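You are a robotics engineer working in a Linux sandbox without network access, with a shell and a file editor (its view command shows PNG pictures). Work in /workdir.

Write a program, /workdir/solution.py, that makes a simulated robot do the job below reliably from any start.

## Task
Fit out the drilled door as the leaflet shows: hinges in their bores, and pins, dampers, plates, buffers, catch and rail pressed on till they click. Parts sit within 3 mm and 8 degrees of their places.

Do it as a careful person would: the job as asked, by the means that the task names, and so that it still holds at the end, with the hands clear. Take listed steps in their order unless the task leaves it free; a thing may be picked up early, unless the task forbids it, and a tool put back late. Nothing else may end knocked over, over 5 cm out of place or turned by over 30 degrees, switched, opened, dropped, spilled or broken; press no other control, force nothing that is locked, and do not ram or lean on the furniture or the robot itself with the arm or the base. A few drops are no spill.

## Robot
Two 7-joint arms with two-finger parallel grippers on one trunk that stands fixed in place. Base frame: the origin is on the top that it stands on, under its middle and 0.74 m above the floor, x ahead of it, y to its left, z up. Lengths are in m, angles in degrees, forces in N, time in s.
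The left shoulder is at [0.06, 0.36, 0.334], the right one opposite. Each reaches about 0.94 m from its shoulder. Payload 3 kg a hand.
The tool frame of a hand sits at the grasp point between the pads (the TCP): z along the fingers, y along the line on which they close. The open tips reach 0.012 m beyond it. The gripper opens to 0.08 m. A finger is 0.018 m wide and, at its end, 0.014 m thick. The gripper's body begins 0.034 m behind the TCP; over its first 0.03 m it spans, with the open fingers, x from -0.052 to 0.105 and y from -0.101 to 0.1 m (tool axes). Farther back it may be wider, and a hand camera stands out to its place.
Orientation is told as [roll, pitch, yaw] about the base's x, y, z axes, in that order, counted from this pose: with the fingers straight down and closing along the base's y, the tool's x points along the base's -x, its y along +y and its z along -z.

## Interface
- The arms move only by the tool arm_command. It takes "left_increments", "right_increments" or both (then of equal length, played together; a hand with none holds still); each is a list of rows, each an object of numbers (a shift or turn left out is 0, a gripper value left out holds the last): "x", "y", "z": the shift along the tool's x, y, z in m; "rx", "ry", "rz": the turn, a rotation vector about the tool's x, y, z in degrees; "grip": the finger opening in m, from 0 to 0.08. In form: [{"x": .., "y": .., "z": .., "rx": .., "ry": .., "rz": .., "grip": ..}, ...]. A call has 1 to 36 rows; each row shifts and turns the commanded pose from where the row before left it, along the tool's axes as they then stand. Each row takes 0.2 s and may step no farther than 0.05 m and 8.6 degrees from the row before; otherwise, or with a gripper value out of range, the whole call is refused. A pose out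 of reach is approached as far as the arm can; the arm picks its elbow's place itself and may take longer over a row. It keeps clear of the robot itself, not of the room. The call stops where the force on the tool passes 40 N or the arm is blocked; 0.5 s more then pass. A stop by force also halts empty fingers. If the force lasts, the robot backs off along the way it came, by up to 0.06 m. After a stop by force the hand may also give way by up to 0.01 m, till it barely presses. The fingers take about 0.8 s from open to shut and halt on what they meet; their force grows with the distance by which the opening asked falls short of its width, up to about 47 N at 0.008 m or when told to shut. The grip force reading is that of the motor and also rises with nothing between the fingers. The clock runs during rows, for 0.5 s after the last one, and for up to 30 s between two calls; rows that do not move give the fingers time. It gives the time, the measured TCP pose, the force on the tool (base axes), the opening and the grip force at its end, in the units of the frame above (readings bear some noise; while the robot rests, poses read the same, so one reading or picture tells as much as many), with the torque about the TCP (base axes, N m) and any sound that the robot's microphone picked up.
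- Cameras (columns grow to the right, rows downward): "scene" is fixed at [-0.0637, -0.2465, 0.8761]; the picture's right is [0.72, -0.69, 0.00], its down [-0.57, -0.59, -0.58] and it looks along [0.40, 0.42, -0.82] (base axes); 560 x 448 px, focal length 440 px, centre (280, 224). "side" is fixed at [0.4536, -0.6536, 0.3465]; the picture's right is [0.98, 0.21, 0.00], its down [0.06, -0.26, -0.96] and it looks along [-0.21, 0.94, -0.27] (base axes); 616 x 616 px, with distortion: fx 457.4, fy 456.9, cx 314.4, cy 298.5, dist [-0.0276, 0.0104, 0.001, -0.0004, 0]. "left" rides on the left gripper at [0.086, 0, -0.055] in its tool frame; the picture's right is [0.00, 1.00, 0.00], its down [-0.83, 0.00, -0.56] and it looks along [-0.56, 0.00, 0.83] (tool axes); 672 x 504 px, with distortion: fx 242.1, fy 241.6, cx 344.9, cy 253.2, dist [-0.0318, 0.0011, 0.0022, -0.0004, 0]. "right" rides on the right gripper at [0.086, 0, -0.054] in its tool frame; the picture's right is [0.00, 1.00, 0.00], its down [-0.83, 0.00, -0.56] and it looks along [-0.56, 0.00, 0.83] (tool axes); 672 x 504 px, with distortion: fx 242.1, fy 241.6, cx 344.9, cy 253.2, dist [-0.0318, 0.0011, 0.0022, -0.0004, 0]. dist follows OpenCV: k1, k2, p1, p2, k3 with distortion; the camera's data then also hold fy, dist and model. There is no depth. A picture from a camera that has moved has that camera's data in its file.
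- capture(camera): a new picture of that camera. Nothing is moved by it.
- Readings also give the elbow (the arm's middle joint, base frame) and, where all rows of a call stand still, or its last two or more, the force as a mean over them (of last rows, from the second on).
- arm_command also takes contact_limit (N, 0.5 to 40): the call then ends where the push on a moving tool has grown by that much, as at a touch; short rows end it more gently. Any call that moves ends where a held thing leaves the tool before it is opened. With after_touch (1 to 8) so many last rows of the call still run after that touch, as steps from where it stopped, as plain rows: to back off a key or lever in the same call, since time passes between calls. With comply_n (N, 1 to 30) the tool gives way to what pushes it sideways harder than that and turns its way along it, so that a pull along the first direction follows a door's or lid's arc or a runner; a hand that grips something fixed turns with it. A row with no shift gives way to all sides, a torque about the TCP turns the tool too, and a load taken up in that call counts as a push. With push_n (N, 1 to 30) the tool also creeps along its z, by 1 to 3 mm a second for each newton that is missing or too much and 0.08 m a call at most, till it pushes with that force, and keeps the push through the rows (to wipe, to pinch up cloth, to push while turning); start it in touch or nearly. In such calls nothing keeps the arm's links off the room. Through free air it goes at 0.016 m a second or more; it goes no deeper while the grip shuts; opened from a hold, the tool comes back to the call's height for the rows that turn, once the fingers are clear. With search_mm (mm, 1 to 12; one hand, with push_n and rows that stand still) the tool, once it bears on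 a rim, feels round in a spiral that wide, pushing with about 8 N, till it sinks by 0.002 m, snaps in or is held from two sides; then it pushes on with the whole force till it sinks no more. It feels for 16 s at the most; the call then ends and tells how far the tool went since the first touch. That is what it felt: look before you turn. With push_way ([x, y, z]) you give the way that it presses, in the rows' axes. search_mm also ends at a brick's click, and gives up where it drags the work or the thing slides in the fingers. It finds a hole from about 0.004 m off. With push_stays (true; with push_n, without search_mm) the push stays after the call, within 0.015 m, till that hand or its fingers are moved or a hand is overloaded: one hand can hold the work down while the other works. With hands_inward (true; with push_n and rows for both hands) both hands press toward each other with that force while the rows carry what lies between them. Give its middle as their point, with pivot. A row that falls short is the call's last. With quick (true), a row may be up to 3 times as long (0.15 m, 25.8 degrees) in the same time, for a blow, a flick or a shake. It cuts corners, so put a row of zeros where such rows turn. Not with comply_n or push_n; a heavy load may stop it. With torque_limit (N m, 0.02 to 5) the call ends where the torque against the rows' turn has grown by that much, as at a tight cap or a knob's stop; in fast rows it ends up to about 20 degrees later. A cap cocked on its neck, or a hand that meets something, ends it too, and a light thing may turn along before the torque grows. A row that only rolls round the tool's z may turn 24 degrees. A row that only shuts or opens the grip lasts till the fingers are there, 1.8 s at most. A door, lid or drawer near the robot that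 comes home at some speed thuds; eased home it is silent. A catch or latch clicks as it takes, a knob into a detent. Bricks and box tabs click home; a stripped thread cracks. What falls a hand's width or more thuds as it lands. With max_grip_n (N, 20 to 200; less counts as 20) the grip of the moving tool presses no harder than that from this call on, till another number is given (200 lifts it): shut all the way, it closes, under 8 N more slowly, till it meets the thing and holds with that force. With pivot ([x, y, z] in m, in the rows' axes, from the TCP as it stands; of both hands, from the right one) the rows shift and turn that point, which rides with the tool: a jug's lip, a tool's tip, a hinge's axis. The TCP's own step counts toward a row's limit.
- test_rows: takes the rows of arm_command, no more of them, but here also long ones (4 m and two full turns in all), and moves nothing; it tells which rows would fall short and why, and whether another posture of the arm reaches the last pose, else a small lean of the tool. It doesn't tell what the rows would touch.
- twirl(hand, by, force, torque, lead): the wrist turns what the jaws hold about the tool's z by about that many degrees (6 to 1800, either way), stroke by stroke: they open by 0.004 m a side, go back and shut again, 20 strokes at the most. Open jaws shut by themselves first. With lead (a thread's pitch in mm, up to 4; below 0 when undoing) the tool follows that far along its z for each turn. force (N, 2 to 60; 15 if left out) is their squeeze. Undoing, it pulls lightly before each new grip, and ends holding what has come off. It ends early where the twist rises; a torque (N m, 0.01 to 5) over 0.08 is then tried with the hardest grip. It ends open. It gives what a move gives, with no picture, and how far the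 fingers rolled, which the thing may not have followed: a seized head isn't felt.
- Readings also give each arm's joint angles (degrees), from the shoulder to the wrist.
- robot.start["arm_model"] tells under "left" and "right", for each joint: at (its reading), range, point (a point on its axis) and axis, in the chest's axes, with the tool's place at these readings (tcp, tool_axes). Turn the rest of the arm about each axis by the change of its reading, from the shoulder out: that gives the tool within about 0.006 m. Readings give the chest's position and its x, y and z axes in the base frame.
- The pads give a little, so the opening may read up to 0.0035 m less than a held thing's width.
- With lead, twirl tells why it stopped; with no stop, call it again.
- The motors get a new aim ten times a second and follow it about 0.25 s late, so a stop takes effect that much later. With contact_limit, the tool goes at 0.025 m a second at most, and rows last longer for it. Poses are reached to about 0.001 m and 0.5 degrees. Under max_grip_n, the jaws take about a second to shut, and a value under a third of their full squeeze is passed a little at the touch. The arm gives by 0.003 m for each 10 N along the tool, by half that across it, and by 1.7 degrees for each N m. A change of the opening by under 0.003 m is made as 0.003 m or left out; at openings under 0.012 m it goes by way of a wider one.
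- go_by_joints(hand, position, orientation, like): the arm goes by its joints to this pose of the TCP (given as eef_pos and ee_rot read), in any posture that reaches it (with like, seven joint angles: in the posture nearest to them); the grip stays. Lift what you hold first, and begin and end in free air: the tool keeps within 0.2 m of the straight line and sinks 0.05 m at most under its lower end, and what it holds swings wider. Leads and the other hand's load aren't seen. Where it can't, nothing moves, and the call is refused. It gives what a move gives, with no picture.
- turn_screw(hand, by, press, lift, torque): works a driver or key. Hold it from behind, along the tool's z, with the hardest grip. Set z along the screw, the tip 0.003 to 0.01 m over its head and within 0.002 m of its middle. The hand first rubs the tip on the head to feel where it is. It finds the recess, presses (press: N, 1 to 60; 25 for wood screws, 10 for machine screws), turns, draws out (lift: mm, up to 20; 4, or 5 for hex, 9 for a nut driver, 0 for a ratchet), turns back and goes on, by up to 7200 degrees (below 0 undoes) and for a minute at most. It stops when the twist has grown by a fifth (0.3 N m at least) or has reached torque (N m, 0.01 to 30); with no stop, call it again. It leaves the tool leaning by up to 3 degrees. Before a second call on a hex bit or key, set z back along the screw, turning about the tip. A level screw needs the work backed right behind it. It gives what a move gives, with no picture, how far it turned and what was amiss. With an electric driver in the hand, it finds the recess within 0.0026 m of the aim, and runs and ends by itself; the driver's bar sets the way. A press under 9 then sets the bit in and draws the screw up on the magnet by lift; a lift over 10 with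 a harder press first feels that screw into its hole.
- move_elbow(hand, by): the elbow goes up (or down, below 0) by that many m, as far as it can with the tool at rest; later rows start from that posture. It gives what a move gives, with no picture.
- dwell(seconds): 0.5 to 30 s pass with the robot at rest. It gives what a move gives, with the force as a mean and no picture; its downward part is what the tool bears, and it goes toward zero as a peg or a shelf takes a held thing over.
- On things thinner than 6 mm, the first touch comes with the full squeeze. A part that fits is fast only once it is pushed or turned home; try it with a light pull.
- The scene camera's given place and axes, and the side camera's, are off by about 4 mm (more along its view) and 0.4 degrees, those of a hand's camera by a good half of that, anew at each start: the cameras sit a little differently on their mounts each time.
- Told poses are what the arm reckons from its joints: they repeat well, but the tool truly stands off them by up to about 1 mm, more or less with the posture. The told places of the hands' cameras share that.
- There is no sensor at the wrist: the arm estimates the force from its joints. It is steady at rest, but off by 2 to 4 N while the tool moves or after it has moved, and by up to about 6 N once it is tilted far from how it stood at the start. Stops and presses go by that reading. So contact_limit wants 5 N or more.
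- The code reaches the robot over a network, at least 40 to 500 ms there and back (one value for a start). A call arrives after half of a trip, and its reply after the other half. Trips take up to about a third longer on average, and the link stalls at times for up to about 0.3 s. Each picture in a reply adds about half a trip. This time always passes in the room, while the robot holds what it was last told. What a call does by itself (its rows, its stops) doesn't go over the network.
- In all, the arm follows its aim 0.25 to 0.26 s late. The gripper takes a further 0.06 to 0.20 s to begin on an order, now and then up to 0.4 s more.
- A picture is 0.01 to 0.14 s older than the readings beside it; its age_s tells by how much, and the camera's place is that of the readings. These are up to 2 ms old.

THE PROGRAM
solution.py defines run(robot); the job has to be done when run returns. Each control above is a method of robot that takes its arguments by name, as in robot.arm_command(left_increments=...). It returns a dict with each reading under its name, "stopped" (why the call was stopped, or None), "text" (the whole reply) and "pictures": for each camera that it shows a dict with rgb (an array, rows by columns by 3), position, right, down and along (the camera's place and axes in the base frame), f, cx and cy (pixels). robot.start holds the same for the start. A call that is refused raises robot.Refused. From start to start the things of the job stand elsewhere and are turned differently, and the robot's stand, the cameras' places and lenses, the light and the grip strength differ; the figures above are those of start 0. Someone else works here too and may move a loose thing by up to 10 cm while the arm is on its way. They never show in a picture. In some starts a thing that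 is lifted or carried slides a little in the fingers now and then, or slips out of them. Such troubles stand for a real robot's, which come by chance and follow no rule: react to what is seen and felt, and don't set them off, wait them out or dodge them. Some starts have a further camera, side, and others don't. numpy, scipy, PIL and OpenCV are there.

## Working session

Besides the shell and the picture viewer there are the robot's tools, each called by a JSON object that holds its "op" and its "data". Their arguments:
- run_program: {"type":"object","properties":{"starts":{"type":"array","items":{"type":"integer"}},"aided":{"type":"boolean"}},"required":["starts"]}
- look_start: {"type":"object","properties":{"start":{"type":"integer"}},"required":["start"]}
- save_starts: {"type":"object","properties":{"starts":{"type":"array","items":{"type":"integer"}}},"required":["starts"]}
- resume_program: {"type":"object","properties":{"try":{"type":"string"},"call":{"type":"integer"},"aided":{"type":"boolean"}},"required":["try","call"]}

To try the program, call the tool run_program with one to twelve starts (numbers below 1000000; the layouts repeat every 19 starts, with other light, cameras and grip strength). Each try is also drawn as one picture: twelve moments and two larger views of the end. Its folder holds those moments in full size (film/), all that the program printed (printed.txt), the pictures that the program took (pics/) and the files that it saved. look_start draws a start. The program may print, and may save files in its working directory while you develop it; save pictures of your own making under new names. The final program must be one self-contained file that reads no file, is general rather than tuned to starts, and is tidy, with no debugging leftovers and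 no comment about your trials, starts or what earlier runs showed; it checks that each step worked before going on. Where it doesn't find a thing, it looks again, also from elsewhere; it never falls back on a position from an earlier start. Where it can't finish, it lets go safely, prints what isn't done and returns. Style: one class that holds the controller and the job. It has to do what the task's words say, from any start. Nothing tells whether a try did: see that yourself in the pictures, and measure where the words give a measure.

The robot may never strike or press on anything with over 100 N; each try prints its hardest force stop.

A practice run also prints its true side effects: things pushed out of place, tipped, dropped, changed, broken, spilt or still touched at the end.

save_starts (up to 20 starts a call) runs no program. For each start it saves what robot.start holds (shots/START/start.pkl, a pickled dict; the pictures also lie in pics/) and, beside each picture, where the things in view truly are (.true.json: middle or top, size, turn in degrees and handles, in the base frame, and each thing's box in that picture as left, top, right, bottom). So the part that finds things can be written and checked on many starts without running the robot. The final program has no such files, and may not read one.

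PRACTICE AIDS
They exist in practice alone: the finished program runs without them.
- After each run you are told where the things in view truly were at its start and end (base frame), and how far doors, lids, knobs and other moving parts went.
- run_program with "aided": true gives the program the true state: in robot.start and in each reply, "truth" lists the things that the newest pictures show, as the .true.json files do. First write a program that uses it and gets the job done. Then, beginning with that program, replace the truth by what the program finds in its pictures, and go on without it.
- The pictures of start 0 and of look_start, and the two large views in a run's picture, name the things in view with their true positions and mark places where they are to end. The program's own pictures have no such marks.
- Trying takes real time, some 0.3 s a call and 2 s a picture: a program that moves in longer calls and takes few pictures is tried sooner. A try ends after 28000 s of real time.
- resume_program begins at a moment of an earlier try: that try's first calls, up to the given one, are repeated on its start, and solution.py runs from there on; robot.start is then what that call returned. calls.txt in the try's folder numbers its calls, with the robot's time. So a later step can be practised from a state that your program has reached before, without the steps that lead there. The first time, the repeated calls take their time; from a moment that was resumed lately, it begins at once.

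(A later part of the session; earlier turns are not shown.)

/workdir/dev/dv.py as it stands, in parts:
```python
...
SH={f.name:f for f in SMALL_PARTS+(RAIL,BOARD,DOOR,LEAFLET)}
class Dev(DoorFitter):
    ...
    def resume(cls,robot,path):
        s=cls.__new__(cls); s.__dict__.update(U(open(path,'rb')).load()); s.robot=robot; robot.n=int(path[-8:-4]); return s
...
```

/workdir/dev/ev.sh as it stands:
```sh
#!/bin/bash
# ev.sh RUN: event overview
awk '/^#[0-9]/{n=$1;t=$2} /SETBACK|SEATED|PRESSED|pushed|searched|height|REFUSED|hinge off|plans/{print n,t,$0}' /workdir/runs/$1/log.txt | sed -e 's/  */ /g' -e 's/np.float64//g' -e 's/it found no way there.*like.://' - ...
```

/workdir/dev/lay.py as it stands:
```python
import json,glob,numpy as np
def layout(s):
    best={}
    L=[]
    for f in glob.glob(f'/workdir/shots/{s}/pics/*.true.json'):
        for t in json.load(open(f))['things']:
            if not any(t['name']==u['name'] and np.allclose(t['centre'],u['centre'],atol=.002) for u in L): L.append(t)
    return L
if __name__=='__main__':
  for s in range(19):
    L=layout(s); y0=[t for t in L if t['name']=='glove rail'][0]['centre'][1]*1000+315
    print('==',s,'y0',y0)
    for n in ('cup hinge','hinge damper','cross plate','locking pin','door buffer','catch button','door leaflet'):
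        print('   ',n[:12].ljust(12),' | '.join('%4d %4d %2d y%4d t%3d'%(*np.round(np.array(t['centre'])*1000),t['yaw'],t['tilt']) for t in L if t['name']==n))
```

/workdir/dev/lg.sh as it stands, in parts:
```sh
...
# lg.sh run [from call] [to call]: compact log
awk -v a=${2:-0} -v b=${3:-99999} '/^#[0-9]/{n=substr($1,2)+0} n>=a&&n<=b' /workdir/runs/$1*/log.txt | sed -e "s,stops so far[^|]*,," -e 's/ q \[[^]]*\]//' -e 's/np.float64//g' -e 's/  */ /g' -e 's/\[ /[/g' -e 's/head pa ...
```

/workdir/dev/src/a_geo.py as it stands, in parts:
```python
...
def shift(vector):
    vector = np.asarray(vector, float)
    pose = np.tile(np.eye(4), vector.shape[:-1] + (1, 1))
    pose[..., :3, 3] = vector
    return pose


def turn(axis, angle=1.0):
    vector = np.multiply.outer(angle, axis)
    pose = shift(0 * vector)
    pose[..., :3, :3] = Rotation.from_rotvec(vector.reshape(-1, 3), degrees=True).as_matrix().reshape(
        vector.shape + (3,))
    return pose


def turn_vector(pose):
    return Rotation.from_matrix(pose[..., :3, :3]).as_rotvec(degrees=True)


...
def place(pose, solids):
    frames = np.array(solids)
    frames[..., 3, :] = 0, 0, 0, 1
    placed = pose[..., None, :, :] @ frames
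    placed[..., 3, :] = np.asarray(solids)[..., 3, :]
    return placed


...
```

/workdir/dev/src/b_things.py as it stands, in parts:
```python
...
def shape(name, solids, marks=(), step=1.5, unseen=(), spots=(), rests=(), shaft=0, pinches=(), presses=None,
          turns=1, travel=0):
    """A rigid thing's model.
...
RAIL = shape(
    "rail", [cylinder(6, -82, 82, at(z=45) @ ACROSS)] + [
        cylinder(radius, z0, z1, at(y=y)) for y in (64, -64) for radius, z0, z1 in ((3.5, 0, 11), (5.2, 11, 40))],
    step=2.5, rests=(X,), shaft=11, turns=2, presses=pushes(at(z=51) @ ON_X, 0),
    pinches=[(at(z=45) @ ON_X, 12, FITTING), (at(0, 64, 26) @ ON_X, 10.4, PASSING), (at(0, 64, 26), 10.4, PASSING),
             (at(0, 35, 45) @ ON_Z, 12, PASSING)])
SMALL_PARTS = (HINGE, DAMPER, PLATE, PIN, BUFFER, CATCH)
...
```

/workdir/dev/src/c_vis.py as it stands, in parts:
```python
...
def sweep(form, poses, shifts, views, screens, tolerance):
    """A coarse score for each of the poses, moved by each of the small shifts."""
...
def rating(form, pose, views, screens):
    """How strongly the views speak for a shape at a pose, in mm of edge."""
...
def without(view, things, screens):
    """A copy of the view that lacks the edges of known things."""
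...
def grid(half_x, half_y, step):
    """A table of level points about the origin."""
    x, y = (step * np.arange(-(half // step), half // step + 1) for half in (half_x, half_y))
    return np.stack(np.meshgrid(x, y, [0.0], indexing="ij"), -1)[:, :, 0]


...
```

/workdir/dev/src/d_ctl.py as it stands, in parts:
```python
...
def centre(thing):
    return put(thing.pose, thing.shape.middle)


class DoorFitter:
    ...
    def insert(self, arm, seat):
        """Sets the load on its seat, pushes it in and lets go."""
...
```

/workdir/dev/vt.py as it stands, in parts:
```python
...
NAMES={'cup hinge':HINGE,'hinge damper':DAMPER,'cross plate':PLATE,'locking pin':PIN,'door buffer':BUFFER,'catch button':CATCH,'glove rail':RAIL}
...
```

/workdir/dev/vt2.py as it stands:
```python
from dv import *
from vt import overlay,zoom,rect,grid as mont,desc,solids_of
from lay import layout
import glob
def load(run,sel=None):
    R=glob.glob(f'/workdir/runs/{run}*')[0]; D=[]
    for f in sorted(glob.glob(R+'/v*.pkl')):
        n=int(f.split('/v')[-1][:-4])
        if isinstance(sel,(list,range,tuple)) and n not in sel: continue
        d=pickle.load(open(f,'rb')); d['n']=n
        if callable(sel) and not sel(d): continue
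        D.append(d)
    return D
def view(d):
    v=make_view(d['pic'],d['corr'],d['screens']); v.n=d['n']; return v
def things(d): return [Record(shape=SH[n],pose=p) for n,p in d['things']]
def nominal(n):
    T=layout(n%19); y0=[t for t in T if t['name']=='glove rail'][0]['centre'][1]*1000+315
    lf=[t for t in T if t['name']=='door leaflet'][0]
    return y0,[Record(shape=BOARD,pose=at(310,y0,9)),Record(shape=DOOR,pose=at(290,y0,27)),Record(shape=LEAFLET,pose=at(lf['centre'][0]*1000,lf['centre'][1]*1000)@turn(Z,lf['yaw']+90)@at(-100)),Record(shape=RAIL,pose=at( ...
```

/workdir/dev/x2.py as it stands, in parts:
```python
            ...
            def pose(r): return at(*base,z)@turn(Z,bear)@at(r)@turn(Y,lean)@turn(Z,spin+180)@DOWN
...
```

```bash
cd /workdir/dev; cat src/a_geo.py; df -h /workdir | tail -1; du -sh /workdir/runs; nproc
```

```text
"""Fits out a drilled cabinet door with two arms, guided by the hand cameras.

Lengths are in mm, angles in degrees, forces in N; poses are 4 x 4 matrices in the base frame.
A solid is a box or cylinder: its pose, with the half sizes and a "round" flag in the last row.
"""
import heapq
from itertools import product
from types import SimpleNamespace as Record

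import cv2
import numpy as np
from scipy.spatial.transform import Rotation

X, Y, Z = np.eye(3)


class Setback(Exception):
    """A step did not go as planned and has to be tried afresh."""


# ---------------------------------------------------------------- geometry

def shift(vector):
    vector = np.asarray(vector, float)
    pose = np.tile(np.eye(4), vector.shape[:-1] + (1, 1))
    pose[..., :3, 3] = vector
    return pose


def turn(axis, angle=1.0):
    vector = np.multiply.outer(angle, axis)
    pose = shift(0 * vector)
    pose[..., :3, :3] = Rotation.from_rotvec(vector.reshape(-1, 3), degrees=True).as_matrix().reshape(
        vector.shape + (3,))
    return pose


def turn_vector(pose):
    return Rotation.from_matrix(pose[..., :3, :3]).as_rotvec(degrees=True)


def put(pose, points):
    return np.asarray(points) @ np.swapaxes(pose[..., :3, :3], -1, -2) + (
        pose[:3, 3] if pose.ndim == 2 else pose[..., None, :3, 3])


def unit(vectors):
    vectors = np.asarray(vectors) + 1e-9
    return vectors / np.linalg.norm(vectors, axis=-1, keepdims=True)


def combine(*stacks):
    """All products of one pose from each stack."""
    poses = np.eye(4)[None]
    for stack in stacks:
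        poses = (poses[:, None] @ np.reshape(stack, (-1, 4, 4))).reshape(-1, 4, 4)
    return poses


inv, norm = np.linalg.inv, np.linalg.norm
DOWN = turn(Y, 180)


def box(x0, x1, y0, y1, z0, z1, pose=np.eye(4), is_round=False):
    solid = pose @ shift([(x0 + x1) / 2, (y0 + y1) / 2, (z0 + z1) / 2])
    solid[3] = abs(x1 - x0) / 2, abs(y1 - y0) / 2, abs(z1 - z0) / 2, is_round
    return solid


def cylinder(radius, z0, z1, pose=np.eye(4)):
    return box(-radius, radius, -radius, radius, z0, z1, pose, True)


def place(pose, solids):
    frames = np.array(solids)
    frames[..., 3, :] = 0, 0, 0, 1
    placed = pose[..., None, :, :] @ frames
    placed[..., 3, :] = np.asarray(solids)[..., 3, :]
    return placed


def grown(solids, margin):
    solids = np.array(solids)
    solids[..., 3, :3] += margin
    return solids


def clearance(bodies, obstacles, far=20.0):
    """The gap between each body (a stack of solids) and the obstacles, by separating axes."""
    a, b = bodies.reshape(-1, 4, 4), np.reshape(obstacles, (-1, 4, 4))
    gaps = np.full(len(a), far)
    if len(a):
        size_a, size_b = ((abs(s[:, :3, :3]) * s[:, 3:, :3]).sum(2) for s in (a, b))
        low, high = (a[:, :3, 3] - size_a).min(0) - far, (a[:, :3, 3] + size_a).max(0) + far
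        near = ((b[:, :3, 3] + size_b > low) & (b[:, :3, 3] - size_b < high)).all(1)
        b, size_b = b[near], size_b[near]
        i, j = np.nonzero(np.logical_and.reduce(
            [abs(a[:, k, 3:] - b[:, k, 3]) - size_a[:, k:k + 1] - size_b[:, k] < far for k in range(3)]))
        for start in range(0, len(i), 20000):
            chunk = slice(start, start + 20000)
            np.minimum.at(gaps, i[chunk], separation(a[i[chunk]], b[j[chunk]]))
    return gaps.reshape(bodies.shape[:-2]).min(-1)


def separation(a, b):
    apart = (a[:, :3, 3] - b[:, :3, 3])[:, None]
    u, v = a[:, :3, :3].transpose(0, 2, 1), b[:, :3, :3].transpose(0, 2, 1)
    radial = [apart - w[:, 2:] * (apart * w[:, 2:]).sum(2, keepdims=True) for w in (u, v)]
    axes = unit(np.concatenate([u, v, np.cross(u[:, :, None], v[:, None]).reshape(-1, 9, 3), *radial], 1))
    gap = abs((axes * apart).sum(2))
    for s in (a, b):
        x, y, z = np.moveaxis(abs(axes @ s[:, :3, :3]) * s[:, 3:, :3], 2, 0)
        gap -= z + np.where(s[:, 3, 3:] > 0, np.hypot(x, y), x + y)
    return gap.max(1)


def blocked(points, eye, solids):
    """Which points have one of the solids between them and the eye."""
    solids = np.reshape(solids, (-1, 4, 4))
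    half = solids[:, 3:, :3] - 0.1
    start = (points - solids[:, None, :3, 3]) @ solids[:, :3, :3]
    ray = (eye - points) @ solids[:, :3, :3] + 1e-9
    first, last = (-half * np.sign(ray) - start) / ray, (half * np.sign(ray) - start) / ray
    r = solids[:, 3, 3] > 0
    a, b = (ray[r, :, :2] ** 2).sum(2), (start[r, :, :2] * ray[r, :, :2]).sum(2)
    root = np.sqrt(np.maximum(b * b - a * ((start[r, :, :2] ** 2).sum(2) - half[r, :, 0] ** 2), 0))
    first[r, :, :2], last[r, :, :2] = ((-b - root) / a)[..., None], ((-b + root) / a)[..., None]
    return (np.minimum(last.min(2), 1) > np.maximum(first.max(2), 0) + 1e-5).any(0)


# ---------------------------------------------------------------- the robot

UPPER_ARM, FOREARM, HAND = np.array([[82.5, 0, 316], [-82.5, 0, 384], [-88, 0, 207]])
ACROSS = turn(X, 90)
PALM = np.array([
    box(-21, 21, -104, 104, -60, -32), box(-34, 34, -106, 106, -140, -56), box(-55, -20, -23, 23, -83, -36),
    box(-18, 18, -17, 17, -19, 13, shift([88, 0, -65]) @ turn(Y, -34)), box(30, 85, -10, 10, -100, -68),
    cylinder(52, -295, -100)])
SPREAD = 7
FINGERS = np.array([box(-width, width, 0, side * thickness, z0, z1) for side in (1, -1)
                    for width, thickness, z0, z1 in ((9, 14.5, -2, 12), (10, 21, -14, -2), (11, 27, -34, -14))])


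def fingers(opening):
    solids = np.tile(FINGERS, np.shape(opening) + (1, 1, 1))
    solids[..., 1, 3] += np.multiply.outer(opening, np.sign(FINGERS[:, 1, 3])) / 2
    return solids


def hand_solids(opening):
    return np.concatenate([fingers(opening), PALM])


def arm_frames(arm, joints):
    """The frames of the shoulder, the upper arm, the forearm, the wrist and the tool."""
    q = np.moveaxis(joints * arm.signs, -1, 0)
    shoulder = shift(arm.shoulder) @ turn(Z, q[0])
    upper = shoulder @ turn(Y, q[1]) @ turn(Z, q[2])
    fore = upper @ shift(UPPER_ARM) @ turn(Y, q[3])
    wrist = fore @ shift(FOREARM) @ turn(Z, q[4]) @ turn(Y, q[5])
    return shoulder, upper, fore, wrist, wrist @ shift(HAND) @ turn(Z, q[6])


def arm_solids(arm, joints):
    """The solids of the upper arm, those of the forearm, and the tool's pose."""
    shoulder, upper, fore, wrist, tool = arm_frames(arm, joints)
    upper = [place(shoulder, [cylinder(60, -125, 125, ACROSS)]),
             place(upper, [cylinder(65, 0, 290), cylinder(65, -115, 115, shift(UPPER_ARM) @ ACROSS)])]
    lower = [place(fore, [cylinder(65, 60, 384, shift([-82.5, 0, 0]))]), place(wrist, [cylinder(58, -130, 130, ACROSS)])]
    return np.concatenate(upper, -3), np.concatenate(lower, -3), tool


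def slackness(joints):
    """How far the wrist is from the posture in which it loses a freedom; the arm refuses to pass through there."""
    return np.hypot((abs(joints[..., 4]) - 90) / 2.5, joints[..., 5] + 9)


def strain_of(arm, joints):
    """How awkward postures are: near a limit, stretched, folded, twisted, or refused before."""
    room = np.diff(arm.limits)[:, 0] / 2 - abs(joints - arm.limits.mean(1))
    _, q2, q3, q4, q5, _, _ = np.moveaxis(joints, -1, 0)
    sin2, cos2, cos3 = np.sin(np.radians(q2)), np.cos(np.radians(q2)), np.cos(np.radians(q3))
    elbow_drop = 1 - (cos2 * UPPER_ARM[2] - sin2 * cos3 * UPPER_ARM[0]) / norm(UPPER_ARM)
    strain = (3 * np.exp(-np.maximum(room, 0) / [12, 8, 12, 6, 12, 10, 12]).sum(-1) + 1.5 * elbow_drop
              + 3 * np.exp((30 - q4) / 8) + (1.5 + 4 * np.sin(np.radians(q5)) ** 2) * np.exp((q4 - 166) / 3)
              + (q5 / 105) ** 2 + (q3 / 95) ** 4 + 3 * np.exp(-(slackness(joints) / 14) ** 2))
    for refused in arm.refused:
        strain += 4 * np.exp(-(norm((joints - refused)[..., :6], axis=-1) / 25) ** 2)
    return np.where(room.min(-1) > 3, strain, np.inf)


def postures(arm, poses):
    """For each tool pose, the joint angles of many postures that reach it and the strain of each."""
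    q7 = np.arange(arm.limits[6, 0] + 4, arm.limits[6, 1], 6.0) * arm.signs[6]
    wrist = poses[:, None] @ turn(Z, -q7)
    reach = ((poses[:, None, None, :3, 3] - arm.shoulder) @ wrist[..., :3, :3])[..., 0, :] - HAND
    a, b = norm(UPPER_ARM), norm(FOREARM)
    lean_a, lean_b = np.arctan2(UPPER_ARM[0], UPPER_ARM[2]), np.arctan2(FOREARM[0], FOREARM[2])
    with np.errstate(invalid="ignore"):
        q4 = lean_a - lean_b + np.arccos(((reach ** 2).sum(-1) - a * a - b * b) / (2 * a * b))
        x, z = a * np.sin(lean_a - q4) + FOREARM[0], a * np.cos(lean_a - q4) + FOREARM[2]
        q5 = np.arcsin(-reach[..., 1] / x)
    i, j = np.nonzero(np.isfinite(q5))
    q5 = np.stack([q5[i, j], np.pi - q5[i, j]], 1)
    q6 = np.arctan2(x[i, j, None] * np.cos(q5), z[i, j, None]) - np.arctan2(reach[i, j, :1], reach[i, j, 2:])
    q4, q5, q6 = np.degrees(np.broadcast_arrays(q4[i, j, None], q5, q6))
    upper = wrist[i, j, None] @ turn(Y, -q6) @ turn(Z, -q5) @ turn(Y, -q4)
    q1, q2, q3 = np.degrees([np.arctan2(upper[..., 1, 2], upper[..., 0, 2]), np.arccos(np.clip(upper[..., 2, 2], -1, 1)),
                             np.arctan2(upper[..., 2, 1], -upper[..., 2, 0])])
    found = np.stack([q1, q2, q3, q4, q5, q6, 0 * q1 + q7[j, None]], -1)
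    found = np.concatenate([found, found * [1, -1, 1, 1, 1, 1, 1] + [180, 0, 180, 0, 0, 0, 0]], 1) * arm.signs
    middle = arm.limits.mean(1)
    joints, strain = np.zeros((len(poses), len(q7), 4, 7)), np.full((len(poses), len(q7), 4), np.inf)
    joints[i, j] = (found - middle + 180) % 360 - 180 + middle
    strain[i, j] = strain_of(arm, joints[i, j])
    return joints.reshape(-1, 4 * len(q7), 7), strain.reshape(-1, 4 * len(q7))


def best_postures(arm, poses, near, pull=0.003):
    """The easiest posture for each pose, drawn towards the joint angles near, and its cost."""
    joints, cost = postures(arm, poses)
    cost = cost + pull * norm(joints - np.reshape(near, (-1, 1, 7)), axis=2)
    best = np.arange(len(poses)), cost.argmin(1)
    return joints[best], cost[best]
/dev/vda        252G  7.6G   74G  10% /
6.0G	/workdir/runs
2
```

```bash
cd /workdir/dev; cat dv.py; ./ev.sh 020_start23 | grep -n SETBACK | cut -c1-220 | tail -20; for r in /workdir/runs/020_*; do b=$(basename $r); echo $b $(grep -c SETBACK $r/log.txt) $(grep SETBACK $r/log.txt | sed 's/SETBACK//' | sort | uniq -c | tr '\n' ';' | sed 's/  */ /g'); done
```

```text
"""dev subclass: logging and recording"""
from devkit import *
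from d_ctl import *
import inspect as insp
NAMES={'cup hinge':HINGE,'hinge damper':DAMPER,'cross plate':PLATE,'locking pin':PIN,'door buffer':BUFFER,'catch button':CATCH,'glove rail':RAIL}
SH={f.name:f for f in SMALL_PARTS+(RAIL,BOARD,DOOR,LEAFLET)}
class Dev(DoorFitter):
    k=0; save=True
    def log(s,*a,dump=None):
        s.robot.log('   ',*[round(float(x),2) if isinstance(x,np.floating) else x for x in a])
        if dump and s.save: pickle.dump(dump,open('d%03d.pkl'%s.k,'wb'))
    def capture(s,arm):
        r=s.robot.capture(camera=arm.name); s.k+=1
        own=s.body(arm); own=own[norm(own[:,:3,3]-put(arm.pose,CAMERA[:3,3]),axis=1)>50]
        scr=np.concatenate([own,s.body(s.other(arm))])
        tag='/'.join(f.function for f in insp.stack(0)[5:0:-1] if f.function not in('run','<listcomp>','observe','<module>','_run_code','_run_module_as_main','fill','advance'))
        pic=dict(r['pictures'][arm.name])
        if s.save:
            pickle.dump(dict(pic=pic,screens=scr,arm=arm.name,tag=tag,T=arm.pose,q=arm.joints,opening=arm.opening,truth=r.get('truth'),corr=arm.correction,
             things=[(t.shape.name,t.pose) for t in s.things()],load=arm.load and (arm.load.shape.name,arm.load.pose)),open('v%03d.pkl'%s.k,'wb'))
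        s.robot.log('    view',s.k,tag)
        return make_view(pic,arm.correction,scr)
    def compare(s,part):
        T=[t for t in s.robot.truth or () if NAMES.get(t['name']) is part.shape]
        if T:
            t=min(T,key=lambda t:norm(np.array(t['centre'])*1000-centre(part)))
            s.log('TRUTH',part.shape.name,np.array(t['centre'])*1000,'yaw',t['yaw'],'tilt',t['tilt'],'mine-true',centre(part)-np.array(t['centre'])*1000,'my tilt %.0f yaw %.0f'%(180-tilt(part.pose),np.degrees(np.arctan2(part.pose[1,0],part.pose[0,0]))-90))

    def checkpoint(s):
        if not s.save: return
        d={k:v for k,v in vars(s).items() if k!='robot'}
        with open('ck%04d.pkl'%s.robot.n,'wb') as f: P(f).dump(d)
        s.robot.log('    CHECKPOINT',s.robot.n)
    @classmethod
    def resume(cls,robot,path):
        s=cls.__new__(cls); s.__dict__.update(U(open(path,'rb')).load()); s.robot=robot; robot.n=int(path[-8:-4]); return s
class P(pickle.Pickler):
    def persistent_id(s,o): return o.name if isinstance(o,Record) and hasattr(o,'edges') else None
class U(pickle.Unpickler):
    def persistent_load(s,n): return SH[n]
10: plan plate;#679 t1304 SETBACK no place to look from
12: plan plate;#724 t1386 SETBACK no place to look from
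13:#732 t1400 SETBACK the plate is not seen between the fingers
14:#744 t1418 SETBACK the plate is not seen between the fingers
19: plan rail;#1009 t1881 SETBACK the rail is not seen between the fingers
21:#1016 t1895 SETBACK no place to look from
020_start22 0
020_start23 6 3 no place to look from; 2 the plate is not seen between the fingers; 1 the rail is not seen between the fingers;
020_start24 4 1 no free way for the left arm; 1 the buffer has been moved; 1 the fingers do not close on the pin; 1 the pin does not go in;
020_start25 2 1 the damper has been moved; 1 the damper is not where it was;
020_start26 2 1 no free way for the left arm; 1 the pin does not click;
020_start27 6 1 no free way for the left arm; 1 no place to look from; 2 the pin does not click; 1 the plate has been moved; 1 the plate is not where it was;
020_start28 6 1 no free way for the right arm; 1 no pin within reach; 1 no place to look from; 2 the pin has slipped away; 1 the plate has slipped away;
020_start29 7 1 no buffer within reach; 1 no free way for the left arm; 4 no place to look from; 1 the fingers do not close on the plate;
020_start30 5 3 no place to look from; 1 the pin has slipped away; 1 the rail does not click;
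020_start31 1 1 the pin has slipped away;
020_start32 4 1 no free way for the left arm; 3 no free way for the right arm;
020_start37 5 1 no free way for the left arm; 1 the buffer has been moved; 1 the buffer is not where it was; 1 the hinge has slipped away; 1 the pin has slipped away;
```

```bash
cd /workdir/dev; for r in /workdir/runs/020_start{23,27,28,29,30}; do echo == $r; grep -B7 "SETBACK no place" $r/log.txt | grep -E "view|load|SETBACK|plans" | sed 's/  */ /g' | cut -c1-150; done
```

```text
== /workdir/runs/020_start23
 view 150 fill_seats/insert/hold_over/sight_load
 load plate 1 [ 9.4 42.2 -102.6] [-3.7 -0. -2.1] -12 [-1.2 0.3 0.6] [ 0.4 -8.5 0.2]
 SETBACK no place to look from
 view 160 fill_seats/insert/hold_over/sight_load
 load plate 1 [ 40.1 70.5 -71.9] [-0. 4.2 -2.1] -24 [ 0.2 -4.5 2.3] [-25. -1.1 -1.5]
 SETBACK no place to look from
 SETBACK no place to look from
== /workdir/runs/020_start27
 SETBACK no place to look from
== /workdir/runs/020_start28
 view 179 fill_seats/insert/hold_over/sight_load
 load buffer 1 [46. 48. 19.7] [-1.1 -0. -1.1] -18 [ 5.5 -0.5 0.6] [ -0.2 -16.1 -0.1]
 SETBACK no place to look from
== /workdir/runs/020_start29
 view 138 fill_seats/insert/sight_door
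 SETBACK no place to look from
 SETBACK no place to look from
 SETBACK no place to look from
 SETBACK no place to look from
== /workdir/runs/020_start30
 view 127 fill_seats/insert/hold_over/sight_load
 load plate 1 [ 7.5 -4.1 -104.4] [-0. 0.6 2. ] 6 [ 0.2 0.9 -0.1] [ 2.1 -0.1 0.8]
 SETBACK no place to look from
 view 128 fill_seats/insert/hold_over/sight_load
 load plate 1 [ 12.8 5.6 -99.2] [0. 0.6 2. ] 6 [ 0.2 0.9 -0.1] [ 2.3 -0.2 0.8]
 SETBACK no place to look from
 view 129 fill_seats/insert/hold_over/sight_load
 load plate 1 [ 10.6 -1. -101.2] [0. 0.6 2. ] 6 [ 0.1 0.8 -0.1] [ 2.1 -0. 0.8]
 SETBACK no place to look from
```

```bash
cd /workdir/dev; for r in /workdir/runs/020_*; do grep -h "    load " $r/log.txt | sed 's/  */ /g;s/\[ /[/g' | awk -v r=$(basename $r) '{gsub(/\[/,"",$4); print r,$2,$3,$4,$5,$6}' ; done | awk '{k=$2" "$3; n[k]++; m=$4; if($5>m)m=$5; s[k]=s[k]" "int(m)} END{for(k in n) print k, n[k], s[k]}' | sort | cut -c1-400; python3 -c "
import sys; sys.path.insert(0,'src')
from b_things import *
for f in SMALL_PARTS+(RAIL,): print(f.name, round(f.evidence*2/3,1))"
```

```text
buffer 1 46  60 38 23 45 5 51 63 44 16 45 63 47 5 53 60 50 15 52 15 51 23 48 44 -26 50 57 47 -42 25 59 40 24 40 10 44 -16 40 54 38 0 44 55 50 -47 48 49
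buffer 2 23  29 49 35 39 43 29 39 47 48 34 49 34 51 38 49 48 22 48 51 47 54 50 27
catch 1 11  65 63 72 68 67 56 66 68 68 62 66
damper 1 26  136 103 115 105 99 81 108 102 144 94 124 123 70 151 43 73 63 64 124 42 58 91 131 92 120 115
damper 2 4  48 106 44 125
hinge 1 30  172 79 111 186 142 145 156 150 197 80 143 166 190 160 201 138 219 145 83 158 109 197 87 120 189 154 164 151 60 66
hinge 2 5  154 64 95 73 30
pin 1 88  40 38 48 39 43 39 38 33 39 38 50 35 48 54 59 35 35 40 35 59 54 38 34 37 41 35 39 28 52 34 34 49 37 48 35 53 42 50 33 33 49 34 57 54 34 36 43 34 52 39 49 25 57 35 31 33 49 46 51 30 34 35 50 34 50 59 39 35 44 34 30 33 62 51 45 33 52 33 39 42 49 52 32 54 25 56 66 45
pin 2 39  54 44 45 24 41 42 29 54 29 46 50 47 40 43 47 40 37 37 44 51 48 40 44 60 40 42 29 41 43 41 33 18 40 35 43 39 44 44 44
plate 1 32  42 26 47 61 70 43 78 62 27 142 142 32 122 88 83 36 135 73 47 125 33 25 7 12 10 8 121 27 23 55 143 149
plate 2 3  -17 -11 28
rail 2 12  24 39 28 50 43 31 63 33 35 49 71 31
hinge 25.5
damper 12.8
plate 17.2
pin 7.2
buffer 6.7
catch 7.7
rail 27.0
```

```bash
cd /workdir/dev; grep -n "SETBACK" /workdir/runs/020_start29/log.txt; n=$(grep -n "SETBACK no place" /workdir/runs/020_start29/log.txt | head -1 | cut -d: -f1); sed -n "$((n-25)),$((n+45))p" /workdir/runs/020_start29/log.txt | sed -e 's/  */ /g' -e 's/stops so far[^|]*//' | cut -c1-200
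```

```text
738:    SETBACK no free way for the left arm
791:    SETBACK the fingers do not close on the plate
992:    SETBACK no place to look from
994:    SETBACK no place to look from
996:    SETBACK no place to look from
1001:    SETBACK no place to look from
1048:    SETBACK no buffer within reach
#699 t1138 w1701 L J err [-0.1 0.4 -0. ] dq 1 -> [330.9 -34.5 152.4] [-35.5 28.6 -15.8] F [ 0.4 0.3 -3.1] gap 12.6 q [-4, 17, 48, 137, 45, 47, 0] 
#700 t1139 w1704 L J err [-0.3 -0.2 0.3] dq 1 -> [338.8 54.1 238.4] [-12.5 17. -41.9] F [ 0.6 0.9 -3.2] gap 12.6 q [24, -6, 19, 138, 16, 66, -7] 
#701 t1141 w1706 L J err [-0.4 0.2 -0.4] dq 2 -> [215.2 235.9 117.3] [ 0.1 44.7 -45. ] F [ 0.3 -1.8 -1.9] gap 12.6 q [50, -3, -9, 162, -4, 66, -1] 
 view 136 fill_seats/insert/hold_over/sight_load
 load buffer 1 [47.2 43.5 23.2] [ 0.7 -0.7 1.1] 0 [ 1.5 -0.6 0. ] [-1. -1.6 0.1]
 TRUTH buffer [214. 237. 102.] yaw 178.0 tilt 1 mine-true [ 1.1 -0.1 -1.8] my tilt 2 yaw -90
#703 t1143 w1709 L [-22.4 -0.3 47.6] x4 -> [202. 248.4 69. ] [ -0.4 46.8 -45.4] F [ 2.4 -0.6 -1.6] gap 12.6 q [49, 7, -8, 163, -2, 57, -2] 
 view 137 fill_seats/insert/hold_over/sight_door
 refit door [ 0.1 0.1 -0. ] [0. 0. 0.] 116.24 118.04
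 refit buffer [-0.2 0.5 -0.1] [0.4 0.2 0. ] 36.49 84.77
 TRUTH buffer [200. 250. 53.] yaw 178.0 tilt 3 mine-true [ 1.2 0.1 -1.2] my tilt 1 yaw -90
#705 t1144 w1712 L [-7.4 0.2 6.6] x1 -> [201.9 248.4 58.7] [ -0.6 46.3 -45.5] F [ 1.9 0. -1.4] gap 12.6 q [49, 9, -8, 162, -2, 55, -3] 
#706 t1146 w1716 L [-11.6 0.2 10.6] x8 {'contact_limit': 8} -> [202.4 247.7 45.1] [ -0.6 46.3 -45.5] F [ 0.7 0.1 -1.5] gap 12.6 q [49, 12, -8, 162, -1, 52, -3] stopped in row 8 (left hand): TOUCH
 height 0.09 of 9.1
#707 t1148 w1723 L [0. 0. 0.] x8 {'push_n': 26, 'push_way': [-0.72, 0.01, 0.69]} -> [202.5 247.8 43.1] [ -0.3 46.8 -45.3] F [-1.5 3.1 24.4] gap 12.6 q [49, 13, -8, 161, -1, 52, -3] heard: snap
 pushed -1.89 [ 0.2 -0.2] 1
#708 t1150 w1726 L [0 0 0] x1 [20.1] -> [202.5 247.8 43.1] [ -0.4 46.9 -45.3] F [ 0.7 0.2 -2.2] gap 19.5 q [49, 13, -7, 161, -1, 52, -3] 
#709 t1151 w1727 L [ 0. -0. -35.] x3 -> [220.4 230.1 60.9] [ -0.6 46.4 -45.5] F [ 1. -0.8 -1.3] gap 19.5 q [49, 11, -7, 158, -2, 57, -3] 
 view 138 fill_seats/insert/sight_door
 refit door [ 0.4 -0.3 -0. ] [0. 0. 0.] 249.15 254.5
 TRUTH buffer [201. 250. 28.] yaw 178.0 tilt 0 mine-true [ 0.8 -0.5 -0.2] my tilt 0 yaw -90
 SEATED buffer True
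 CHECKPOINT 710
#711 t1153 w1730 L [ 39.2 -0.4 -37.3] x4 -> [220.3 230.4 115.8] [ -0.5 46.3 -45.5] F [ 1.1 -1.1 -2.1] gap 19.5 q [48, -1, -7, 159, -3, 67, -2] 
#712 t1154 w1731 L [0 0 0] x1 [80.0] -> [220.4 230.4 115.6] [ -1.2 46.5 -45.9] F [ 1.4 -1.3 -3.3] gap 80.0 q [48, 0, -7, 159, -3, 68, -2] 
 SETBACK no place to look from
 CHECKPOINT 712
 SETBACK no place to look from
 CHECKPOINT 712
 SETBACK no place to look from
 CHECKPOINT 712
#713 t1157 w1735 L J err [-0.4 0.2 0.5] dq 0 -> [385.5 372.9 223.2] [-1. 23.4 -0.5] F [ 0.2 0.6 -2.4] gap 80.0 q [1, -15, -3, 150, -1, 68, -2] 
#714 t1159 w1737 L J err [-0.2 0.1 0.3] dq 0 -> [335.2 635.6 381.6] [-0.2 0.1 44.9] F [ 0.5 0.3 -2.9] gap 80.0 q [-47, -30, 2, 141, 1, 69, -1] 
#715 t1161 w1738 R [0 0 0] x1 [80.0] -> [ 335.3 -635.2 381.2] [ 0.2 0.1 -45.1] F [-0.2 2. -0.5] gap 80.0 q [-47, -30, 2, 141, 1, 69, -1] 
 SETBACK no place to look from
 CHECKPOINT 715
#716 t1164 w1742 L J err [ 0.4 -0.4 0.2] dq 1 -> [349.2 641.5 165.9] [-8.7 32.4 67.3] F [ 1.4 -1.6 -2.3] gap 80.0 q [-30, 8, -21, 135, 21, 69, 5] 
 view 139 fetch/survey_table/survey
#718 t1166 w1746 L J err [-0.7 -1. 0.5] dq 1 -> [376.9 239.2 233.6] [10.9 29.4 1.2] F [ 1.9 -0.5 -3.6] gap 80.0 q [6, -9, 14, 142, 2, 78, 17] 
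 view 140 fetch/survey_table/survey
#720 t1169 w1750 L J err [-0.5 -0.5 0.4] dq 1 -> [204.8 23.7 171.5] [ 19.7 28.6 -42.6] F [ 1.8 1.3 -1.9] gap 80.0 q [23, 6, 46, 138, -10, 73, 29] 
 view 141 fetch/survey_table/survey
#722 t1172 w1753 L J err [ 0. 0.5 -0.3] dq 2 -> [399.5 218.6 193.5] [18.3 15.2 30.3] F [ 2.4 -0.9 -3.6] gap 80.0 q [-14, -6, 37, 144, 4, 64, 47] 
#723 t1173 w1755 L J err [ 0.2 0. -0. ] dq 6 -> [436.2 488.3 187.1] [ 11.5 20.2 118.1] F [ 0.2 0. -1.8] gap 80.0 q [-36, -6, 11, 148, 27, 52, 71] 
 view 142 fetch/survey_table/survey
#725 t1177 w1759 L J err [ 0. -0. -0.3] dq 4 -> [275.2 559.7 155.7] [-0.8 36.3 18.2] F [ 2.8 0.5 -2.3] gap 80.0 q [-66, -4, 29, 151, -9, 67, -13] 
 view 143 fetch/survey_table/survey
#727 t1180 w1763 L J err [-0.1 -0.3 -0.1] dq 2 -> [469.4 583.3 185.8] [-28.3 8.2 -52.9] F [ 1.9 -1. -3.2] gap 80.0 q [-47, 15, 20, 120, -7, 75, -73] 
#728 t1182 w1765 L J err [ 0.5 -0.6 0.1] dq 0 -> [629.9 560.2 186.7] [ -17.2 -19.1 -115. ] F [ 3.1 0. -3.4] gap 80.0 q [-32, 35, 16, 88, -7, 83, -133] 
 view 144 fetch/survey_table/survey
#730 t1185 w1770 L J err [-1.3 -0.2 0.4] dq 0 -> [371.8 717.8 232.3] [ -9.2 -19.1 -102.5] F [ 2. 0.6 -3.4] gap 80.0 q [-44, 7, -5, 123, 1, 72, -154] 
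#731 t1187 w1771 L J err [-0.6 -0.3 -0.4] dq 1 -> [155.8 662.8 213.1] [ 15.5 -20.3 -92.7] F [ 2.4 2.3 -0.5] gap 80.0 q [-54, -22, -29, 157, 9, 60, -175] 
 view 145 fetch/survey_table/survey
 refit board [ 2.4 -0.1 -0. ] [-0. -0. -0.2] 5645.81 8614.17
 refit door [-0.2 -1. 0. ] [ 0. -0. -0.1] 3550.17 5525.61
 refit leaflet [2.5 0.4 0. ] [ 0. 0. -0.5] 2315.63 5234.65
#733 t1197 w1787 L J err [ 0.1 -0. 0.4] dq 0 -> [335.5 635.5 381.7] [-0.1 0.2 45. ] F [ 0.5 1.6 -2.4] gap 80.0 q [-48, -30, 2, 141, 1, 69, -1] 
#734 t1200 w1791 R J err [-0.2 -0.8 0.1] dq 1 -> [ 441.4 -371.7 320.2] [ -2.7 5.6 -20.8] F [0.2 1.7 0.2] gap 80.0 q [-18, -26, 15, 145, 6, 67, 14] 
#735 t1202 w1792 R J err [-0.4 -0.4 0.7] dq 1 -> [ 334.5 -120.1 258.3] [-7.3 10.6 2.7] F [-1. -0.5 -0.8] gap 80.0 q [14, -21, 26, 148, 10, 64, 29] 
 view 146 fetch/survey_table/survey
#737 t1205 w1797 R J err [ 0. -0.7 0. ] dq 1 -> [ 470.1 -238.2 155.8] [ 2.8 36.9 52.7] F [0. 0.5 0.6] gap 80.0 q [16, 15, 7, 126, -17, 74, -19] 
 view 147 fetch/survey_table/survey
#739 t1208 w1801 R J err [ 0.4 -0.1 -0.4] dq 5 -> [ 441.8 -159.9 253.1] [ 18.8 42.3 109.1] F [ 0.1 -0.2 0.9] gap 80.0 q [24, 6, 17, 124, -30, 88, -49] 
#740 t1210 w1803 R J err [ 0. -0.2 -0. ] dq 2 -> [141.2 64.1 143.4] [ 17.8 -10.2 -112.2] F [ 1.2 0.4 -0.5] gap 80.0 q [38, 10, 46, 139, -27, 52, -145] 
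 view 148 fetch/survey_table/survey
#742 t1214 w1808 R J err [-0.2 0.9 -0. ] dq 4 -> [ 529.4 -223.1 298.9] [ 16.8 -14.9 -171.8] F [-1.4 0.6 1.2] gap 80.0 q [-10, 3, 31, 119, -15, 78, -163] 
#743 t1216 w1810 R J err [-0.3 1.3 -0.1] dq 1 -> [ 587.7 -332.4 198.2] [ 5.5 -20. 179.3] F [-2.2 2. 0.8] gap 80.0 q [-18, 19, 23, 113, -11, 70, -169] 
 view 149 fetch/survey_table/survey
#745 t1220 w1815 R J err [ 0.3 -0.2 0.9] dq 4 -> [ 535. -331.7 199.3] [ 17.1 -14.9 78.6] F [-1.5 3.7 0.7] gap 80.0 q [-36, 8, 34, 130, 15, 59, -92] 
 view 150 fetch/survey_table/survey
#747 t1222 w1819 R J err [-0.5 0. -0.2] dq 7 -> [299.1 -21.6 187.1] [ 1.9 -24.3 166.1] F [-2.8 1.6 0.8] gap 80.0 q [-10, -3, 57, 143, 28, 56, -138] 
```

```bash
cd /workdir/dev; cat > x3.py <<'E'
from dv import *
class R: n=0
c=Dev.resume(R(),'/workdir/runs/020_start29/ck0710.pkl')
for p in c.parts:
    if not p.seat: print(p.shape.name,centre(p),round(p.rating,1),p.tries)
print(c.leaflet.pose[:3,3],turn_vector(c.leaflet.pose))
E
python3 x3.py; sed -n 1030,1075p /workdir/runs/020_start29/log.txt | grep -v "^#" | sed -e 's/  */ /g' | cut -c1-200; grep -n "found" /workdir/runs/020_start29/log.txt | grep buffer
```

```text
rail [ 310.7 -220.5   39.9] 0 0
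catch [438.9 -93.6  20. ] 30.2 0
buffer [ 184.8 -222.2   15.4] 10.2 0
[471.  111.5   0. ] [ 0.   0.  -1.3]
 view 148 fetch/survey_table/survey
 view 149 fetch/survey_table/survey
 view 150 fetch/survey_table/survey
 view 151 fetch/survey_table/survey
 view 152 fetch/survey_table/survey
 refit board [-2.1 -0.1 -0. ] [ 0. -0. 0.1] 10754.37 16203.66
 refit door [-1.6 0.4 0. ] [ 0. -0. 0.2] 3683.82 5663.11
 refit leaflet [-1.7 0.1 0. ] [0. 0. 0.3] 2687.39 6899.34
 found rail [ 310.9 -221.1 39.5] 0
 refit rail [ 0.1 -1.1 0.1] [-2.2 -0.3 0. ] 1236.56 2476.16
 found catch [439. -93.2 20.2] 48.38
 found buffer [ 452.3 -167.7 16.5] 35.45
 SETBACK no buffer within reach
 CHECKPOINT 750
 view 153 fetch/inspect/examine/close_views
 view 154 fetch/inspect/examine/close_views
 view 155 fetch/inspect/examine/close_views
 inspect buffer [(56, 'buffer', np.float64(-0.0)), (56, 'buffer', np.float64(-0.0)), (26, 'buffer', np.float64(-1.0)), (24, 'buffer', np.float64(1.0))] [ 453. -167.8 16.7]
 TRUTH buffer [ 453. -167. 16.] yaw 108.0 tilt 90 mine-true [ 0. -0.8 0.7] my tilt 90 yaw -75
 plans buffer [('l', 'M', 20.3), ('l', 'P', 13.3), ('l', 'P', 13.6), ('r', 'M', 19.5), ('r', 'P', 10.2), ('r', 'P', 11.9)]
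 view 156 fill_seats/fetch/take/approach
 refit buffer [ 0.4 -0.4 -0.1] [ 0. -0.1 -0. ] 71.36 97.42
 reached [ 0.9 -0.4 0.3] [0.1 0.3 0.2]
 CHECKPOINT 767
 view 157 fill_seats/hand_over/sight_load
 load buffer 1 [-48.4 -42. -62.1] [-4.3 -1.4 9. ] 18 [-3.1 -1. 8.1] [ 5.7 -17.7 -0. ]
94:    found buffer [ 504.7 -208.1    7.9] 32.84
98:    found buffer [ 184.8 -222.2   15.4] 10.21
1047:    found buffer [ 452.3 -167.7   16.5] 35.45
```

```bash
cd /workdir/dev; cat > x4.py <<'E'
from vt2 import *
class R:
    n=0
    def log(s,*a): pass
import copy
def solid(form): return Record(**{**vars(form),'spots':[s for s in form.spots if form.shaft or s[2]!=DARK]})
for run in sorted(glob.glob('/workdir/runs/020_*')):
    run=run.split('/')[-1]
    for d in load(run,lambda d:d['tag'].endswith('sight_load') and d['load'] and d['load'][0] in('plate','damper')):
        v=view(d); name,pose=d['load']; f=SH[name]
        th=[t for t in things(d) if not(t.shape is f and norm(t.pose-pose)<1e-6)]
        screens=np.concatenate([[TABLE]]+[place(t.pose,t.shape.solids) for t in th])
        v=without(v,th,np.concatenate([screens,place(pose,f.solids)]))
        tr=[t for t in d['truth'] or () if NAMES.get(t['name']) is f]
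        t=min(tr,key=lambda t:norm(np.array(t['centre'])*1000-put(pose,f.middle))) if tr else None
        out=[]
        for form in f,solid(f):
            T=d['T']; pivot,angles=shift(put(T,5*Z)),np.arange(-24,25,6)
            poses=pivot@turn(T[:3,1],angles)@inv(pivot)@pose
            shifts=grid(9,9,1.5).reshape(-1,3)@T[:3,[0,2,1]].T
            sc=sweep(form,poses,shifts,[v],screens,1.5)-0.15*abs(angles)[:,None]-0.5*norm(shifts,axis=1)
            i,j=np.unravel_index(sc.argmax(),sc.shape)
            fits=[fit(form,p,[v],screens,(0.5,0.2,0.5,0.5,1.5,0.5),pinch=T)[0] for p in(pose,shift(shifts[j])@poses[i])]
            r=np.array([rating(form,p,[v],screens) for p in fits])-[0,4]
            best=fits[r.argmax()]; stray=norm(put(best,form.edges[:,:3])-put(fits[0],form.edges[:,:3]),axis=1).max()
            out.append('%s %s stray %.1f err %s'%('ok ' if r.max()>form.evidence*2/3 and stray<2.5 else 'NO ',r.round(),stray,(put(best,f.middle)-np.array(t['centre'])*1000).round(1) if t else ''))
        if name=='plate' or 'NO' in ''.join(out): print(run[4:],d['n'],name,' || '.join(out))
E
python3 x4.py 2>&1 | sed 's/  */ /g;s/\[ /[/g'
```

```text
start23 150 plate NO [9. 42.] stray 5.2 err [-2.3 0. 1.6] || ok [24. 54.] stray 2.2 err [-0.7 -0. 0.1]
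start23 151 plate NO [6. 27.] stray 9.7 err [3. 0.2 -5.9] || ok [21. 50.] stray 2.1 err [-0.6 0.1 0. ]
start23 153 plate ok [61. 58.] stray 0.0 err [-0.1 0.5 -0.6] || ok [55. 45.] stray 0.0 err [-0.1 0.5 -0.6]
start23 160 plate NO [40. 71.] stray 12.8 err [0.1 1.2 2.8] || ok [71. 57.] stray 0.0 err [-0. 0.3 1.7]
start23 161 plate NO [42. 43.] stray 12.3 err [-0.1 1.2 2.9] || ok [73. 58.] stray 0.0 err [0.2 0.3 2.1]
start23 164 plate NO [41. 78.] stray 13.6 err [0.4 0.4 0.1] || ok [72. 54.] stray 0.0 err [0.2 0.5 2.1]
start23 167 plate NO [40. 63.] stray 13.3 err [1.1 -1.3 3.8] || ok [71. 64.] stray 0.0 err [0.3 0.4 2. ]
start24 131 plate ok [27. 23.] stray 0.0 err [-1.1 0. -0.3] || ok [59. 55.] stray 0.0 err [-1.1 0. -0.3]
start24 138 plate ok [142. 140.] stray 0.0 err [-1.5 0.5 0.8] || ok [125. 124.] stray 0.0 err [-1.5 0.5 0.8]
start25 125 plate ok [142. 114.] stray 0.0 err [1.1 0.2 0.2] || ok [127. 123.] stray 0.0 err [1.1 0.2 0.2]
start25 132 plate ok [33. 29.] stray 0.0 err [1.8 -0.3 -0.4] || ok [64. 61.] stray 0.0 err [1.8 -0.3 -0.4]
start26 117 plate ok [123. 108.] stray 0.0 err [-0.6 -0.2 0.3] || ok [107. 115.] stray 1.1 err [0.1 -0.2 0.8]
start26 124 plate ok [88. 73.] stray 0.0 err [-0.1 0.4 0.5] || ok [81. 72.] stray 0.0 err [-0.1 0.4 0.5]
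start27 126 plate ok [83. 45.] stray 0.0 err [1. -1.2 -0.1] || ok [66. 28.] stray 0.0 err [1. -1.2 -0.1]
start27 144 plate ok [37. 27.] stray 0.0 err [0.1 -0.4 0.5] || ok [68. 58.] stray 0.0 err [0.1 -0.4 0.5]
start28 153 plate ok [136. 130.] stray 0.0 err [-0.1 -0. -0.4] || ok [119. 94.] stray 0.0 err [-0.1 -0. -0.4]
start28 160 plate NO [58. 73.] stray 5.0 err [-0.1 -0.4 1. ] || NO [58. 73.] stray 5.0 err [-0.1 -0.4 1. ]
start28 164 plate ok [48. 44.] stray 0.0 err [0.2 0.5 1.4] || ok [48. 44.] stray 0.0 err [0.2 0.5 1.4]
start29 99 damper ok [70. 64.] stray 0.0 err [0.4 0.7 -0.4] || NO [64. 80.] stray 10.8 err [0.2 -1.4 -9.7]
start29 118 plate ok [125. 121.] stray 0.0 err [1. 0.1 0.6] || ok [108. 104.] stray 0.0 err [1. 0.1 0.6]
start29 125 plate ok [34. 25.] stray 0.0 err [1.7 0.6 -0.2] || ok [65. 56.] stray 0.0 err [1.7 0.6 -0.2]
start30 99 damper NO [36. 74.] stray 6.1 err [-1. 0.6 0.3] || NO [36. 74.] stray 6.1 err [-1. 0.6 0.3]
start30 120 plate ok [25. 20.] stray 0.0 err [-0.6 0.3 -0.3] || ok [56. 51.] stray 0.0 err [-0.6 0.3 -0.3]
start30 127 plate NO [8. -4.] stray 0.0 err [-0.2 0.3 0.3] || ok [39. 27.] stray 0.0 err [-0.2 0.3 0.3]
start30 128 plate NO [13. 6.] stray 0.0 err [-0.3 0.3 0.1] || ok [44. 37.] stray 0.0 err [-0.3 0.3 0.1]
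start30 129 plate NO [11. -1.] stray 0.0 err [-0.3 0.2 0.1] || ok [42. 30.] stray 0.0 err [-0.3 0.2 0.1]
start30 130 plate NO [9. -3.] stray 0.0 err [-0.2 0.3 0.2] || ok [40. 29.] stray 0.0 err [-0.2 0.3 0.2]
start31 137 plate ok [121. 62.] stray 0.0 err [-0.5 0.2 0.8] || ok [105. 45.] stray 0.0 err [-0.5 0.2 0.8]
start31 144 plate ok [28. 24.] stray 0.0 err [0. 0.9 0.6] || ok [59. 55.] stray 0.0 err [0. 0.9 0.6]
start32 111 plate ok [23. -33.] stray 0.0 err [-0.2 1. -0. ] || ok [54. 54.] stray 0.0 err [-0.2 1. -0. ]
start32 118 plate ok [55. 33.] stray 0.0 err [0.5 1. 0.2] || ok [40. 20.] stray 0.0 err [0.5 1. 0.2]
start37 136 plate ok [144. 137.] stray 0.0 err [1.1 -0.1 0.2] || ok [127. 120.] stray 0.0 err [1.1 -0.1 0.2]
start37 143 plate ok [150. 146.] stray 0.0 err [0.6 -0.6 0.4] || ok [133. 129.] stray 0.0 err [0.6 -0.6 0.4]
```

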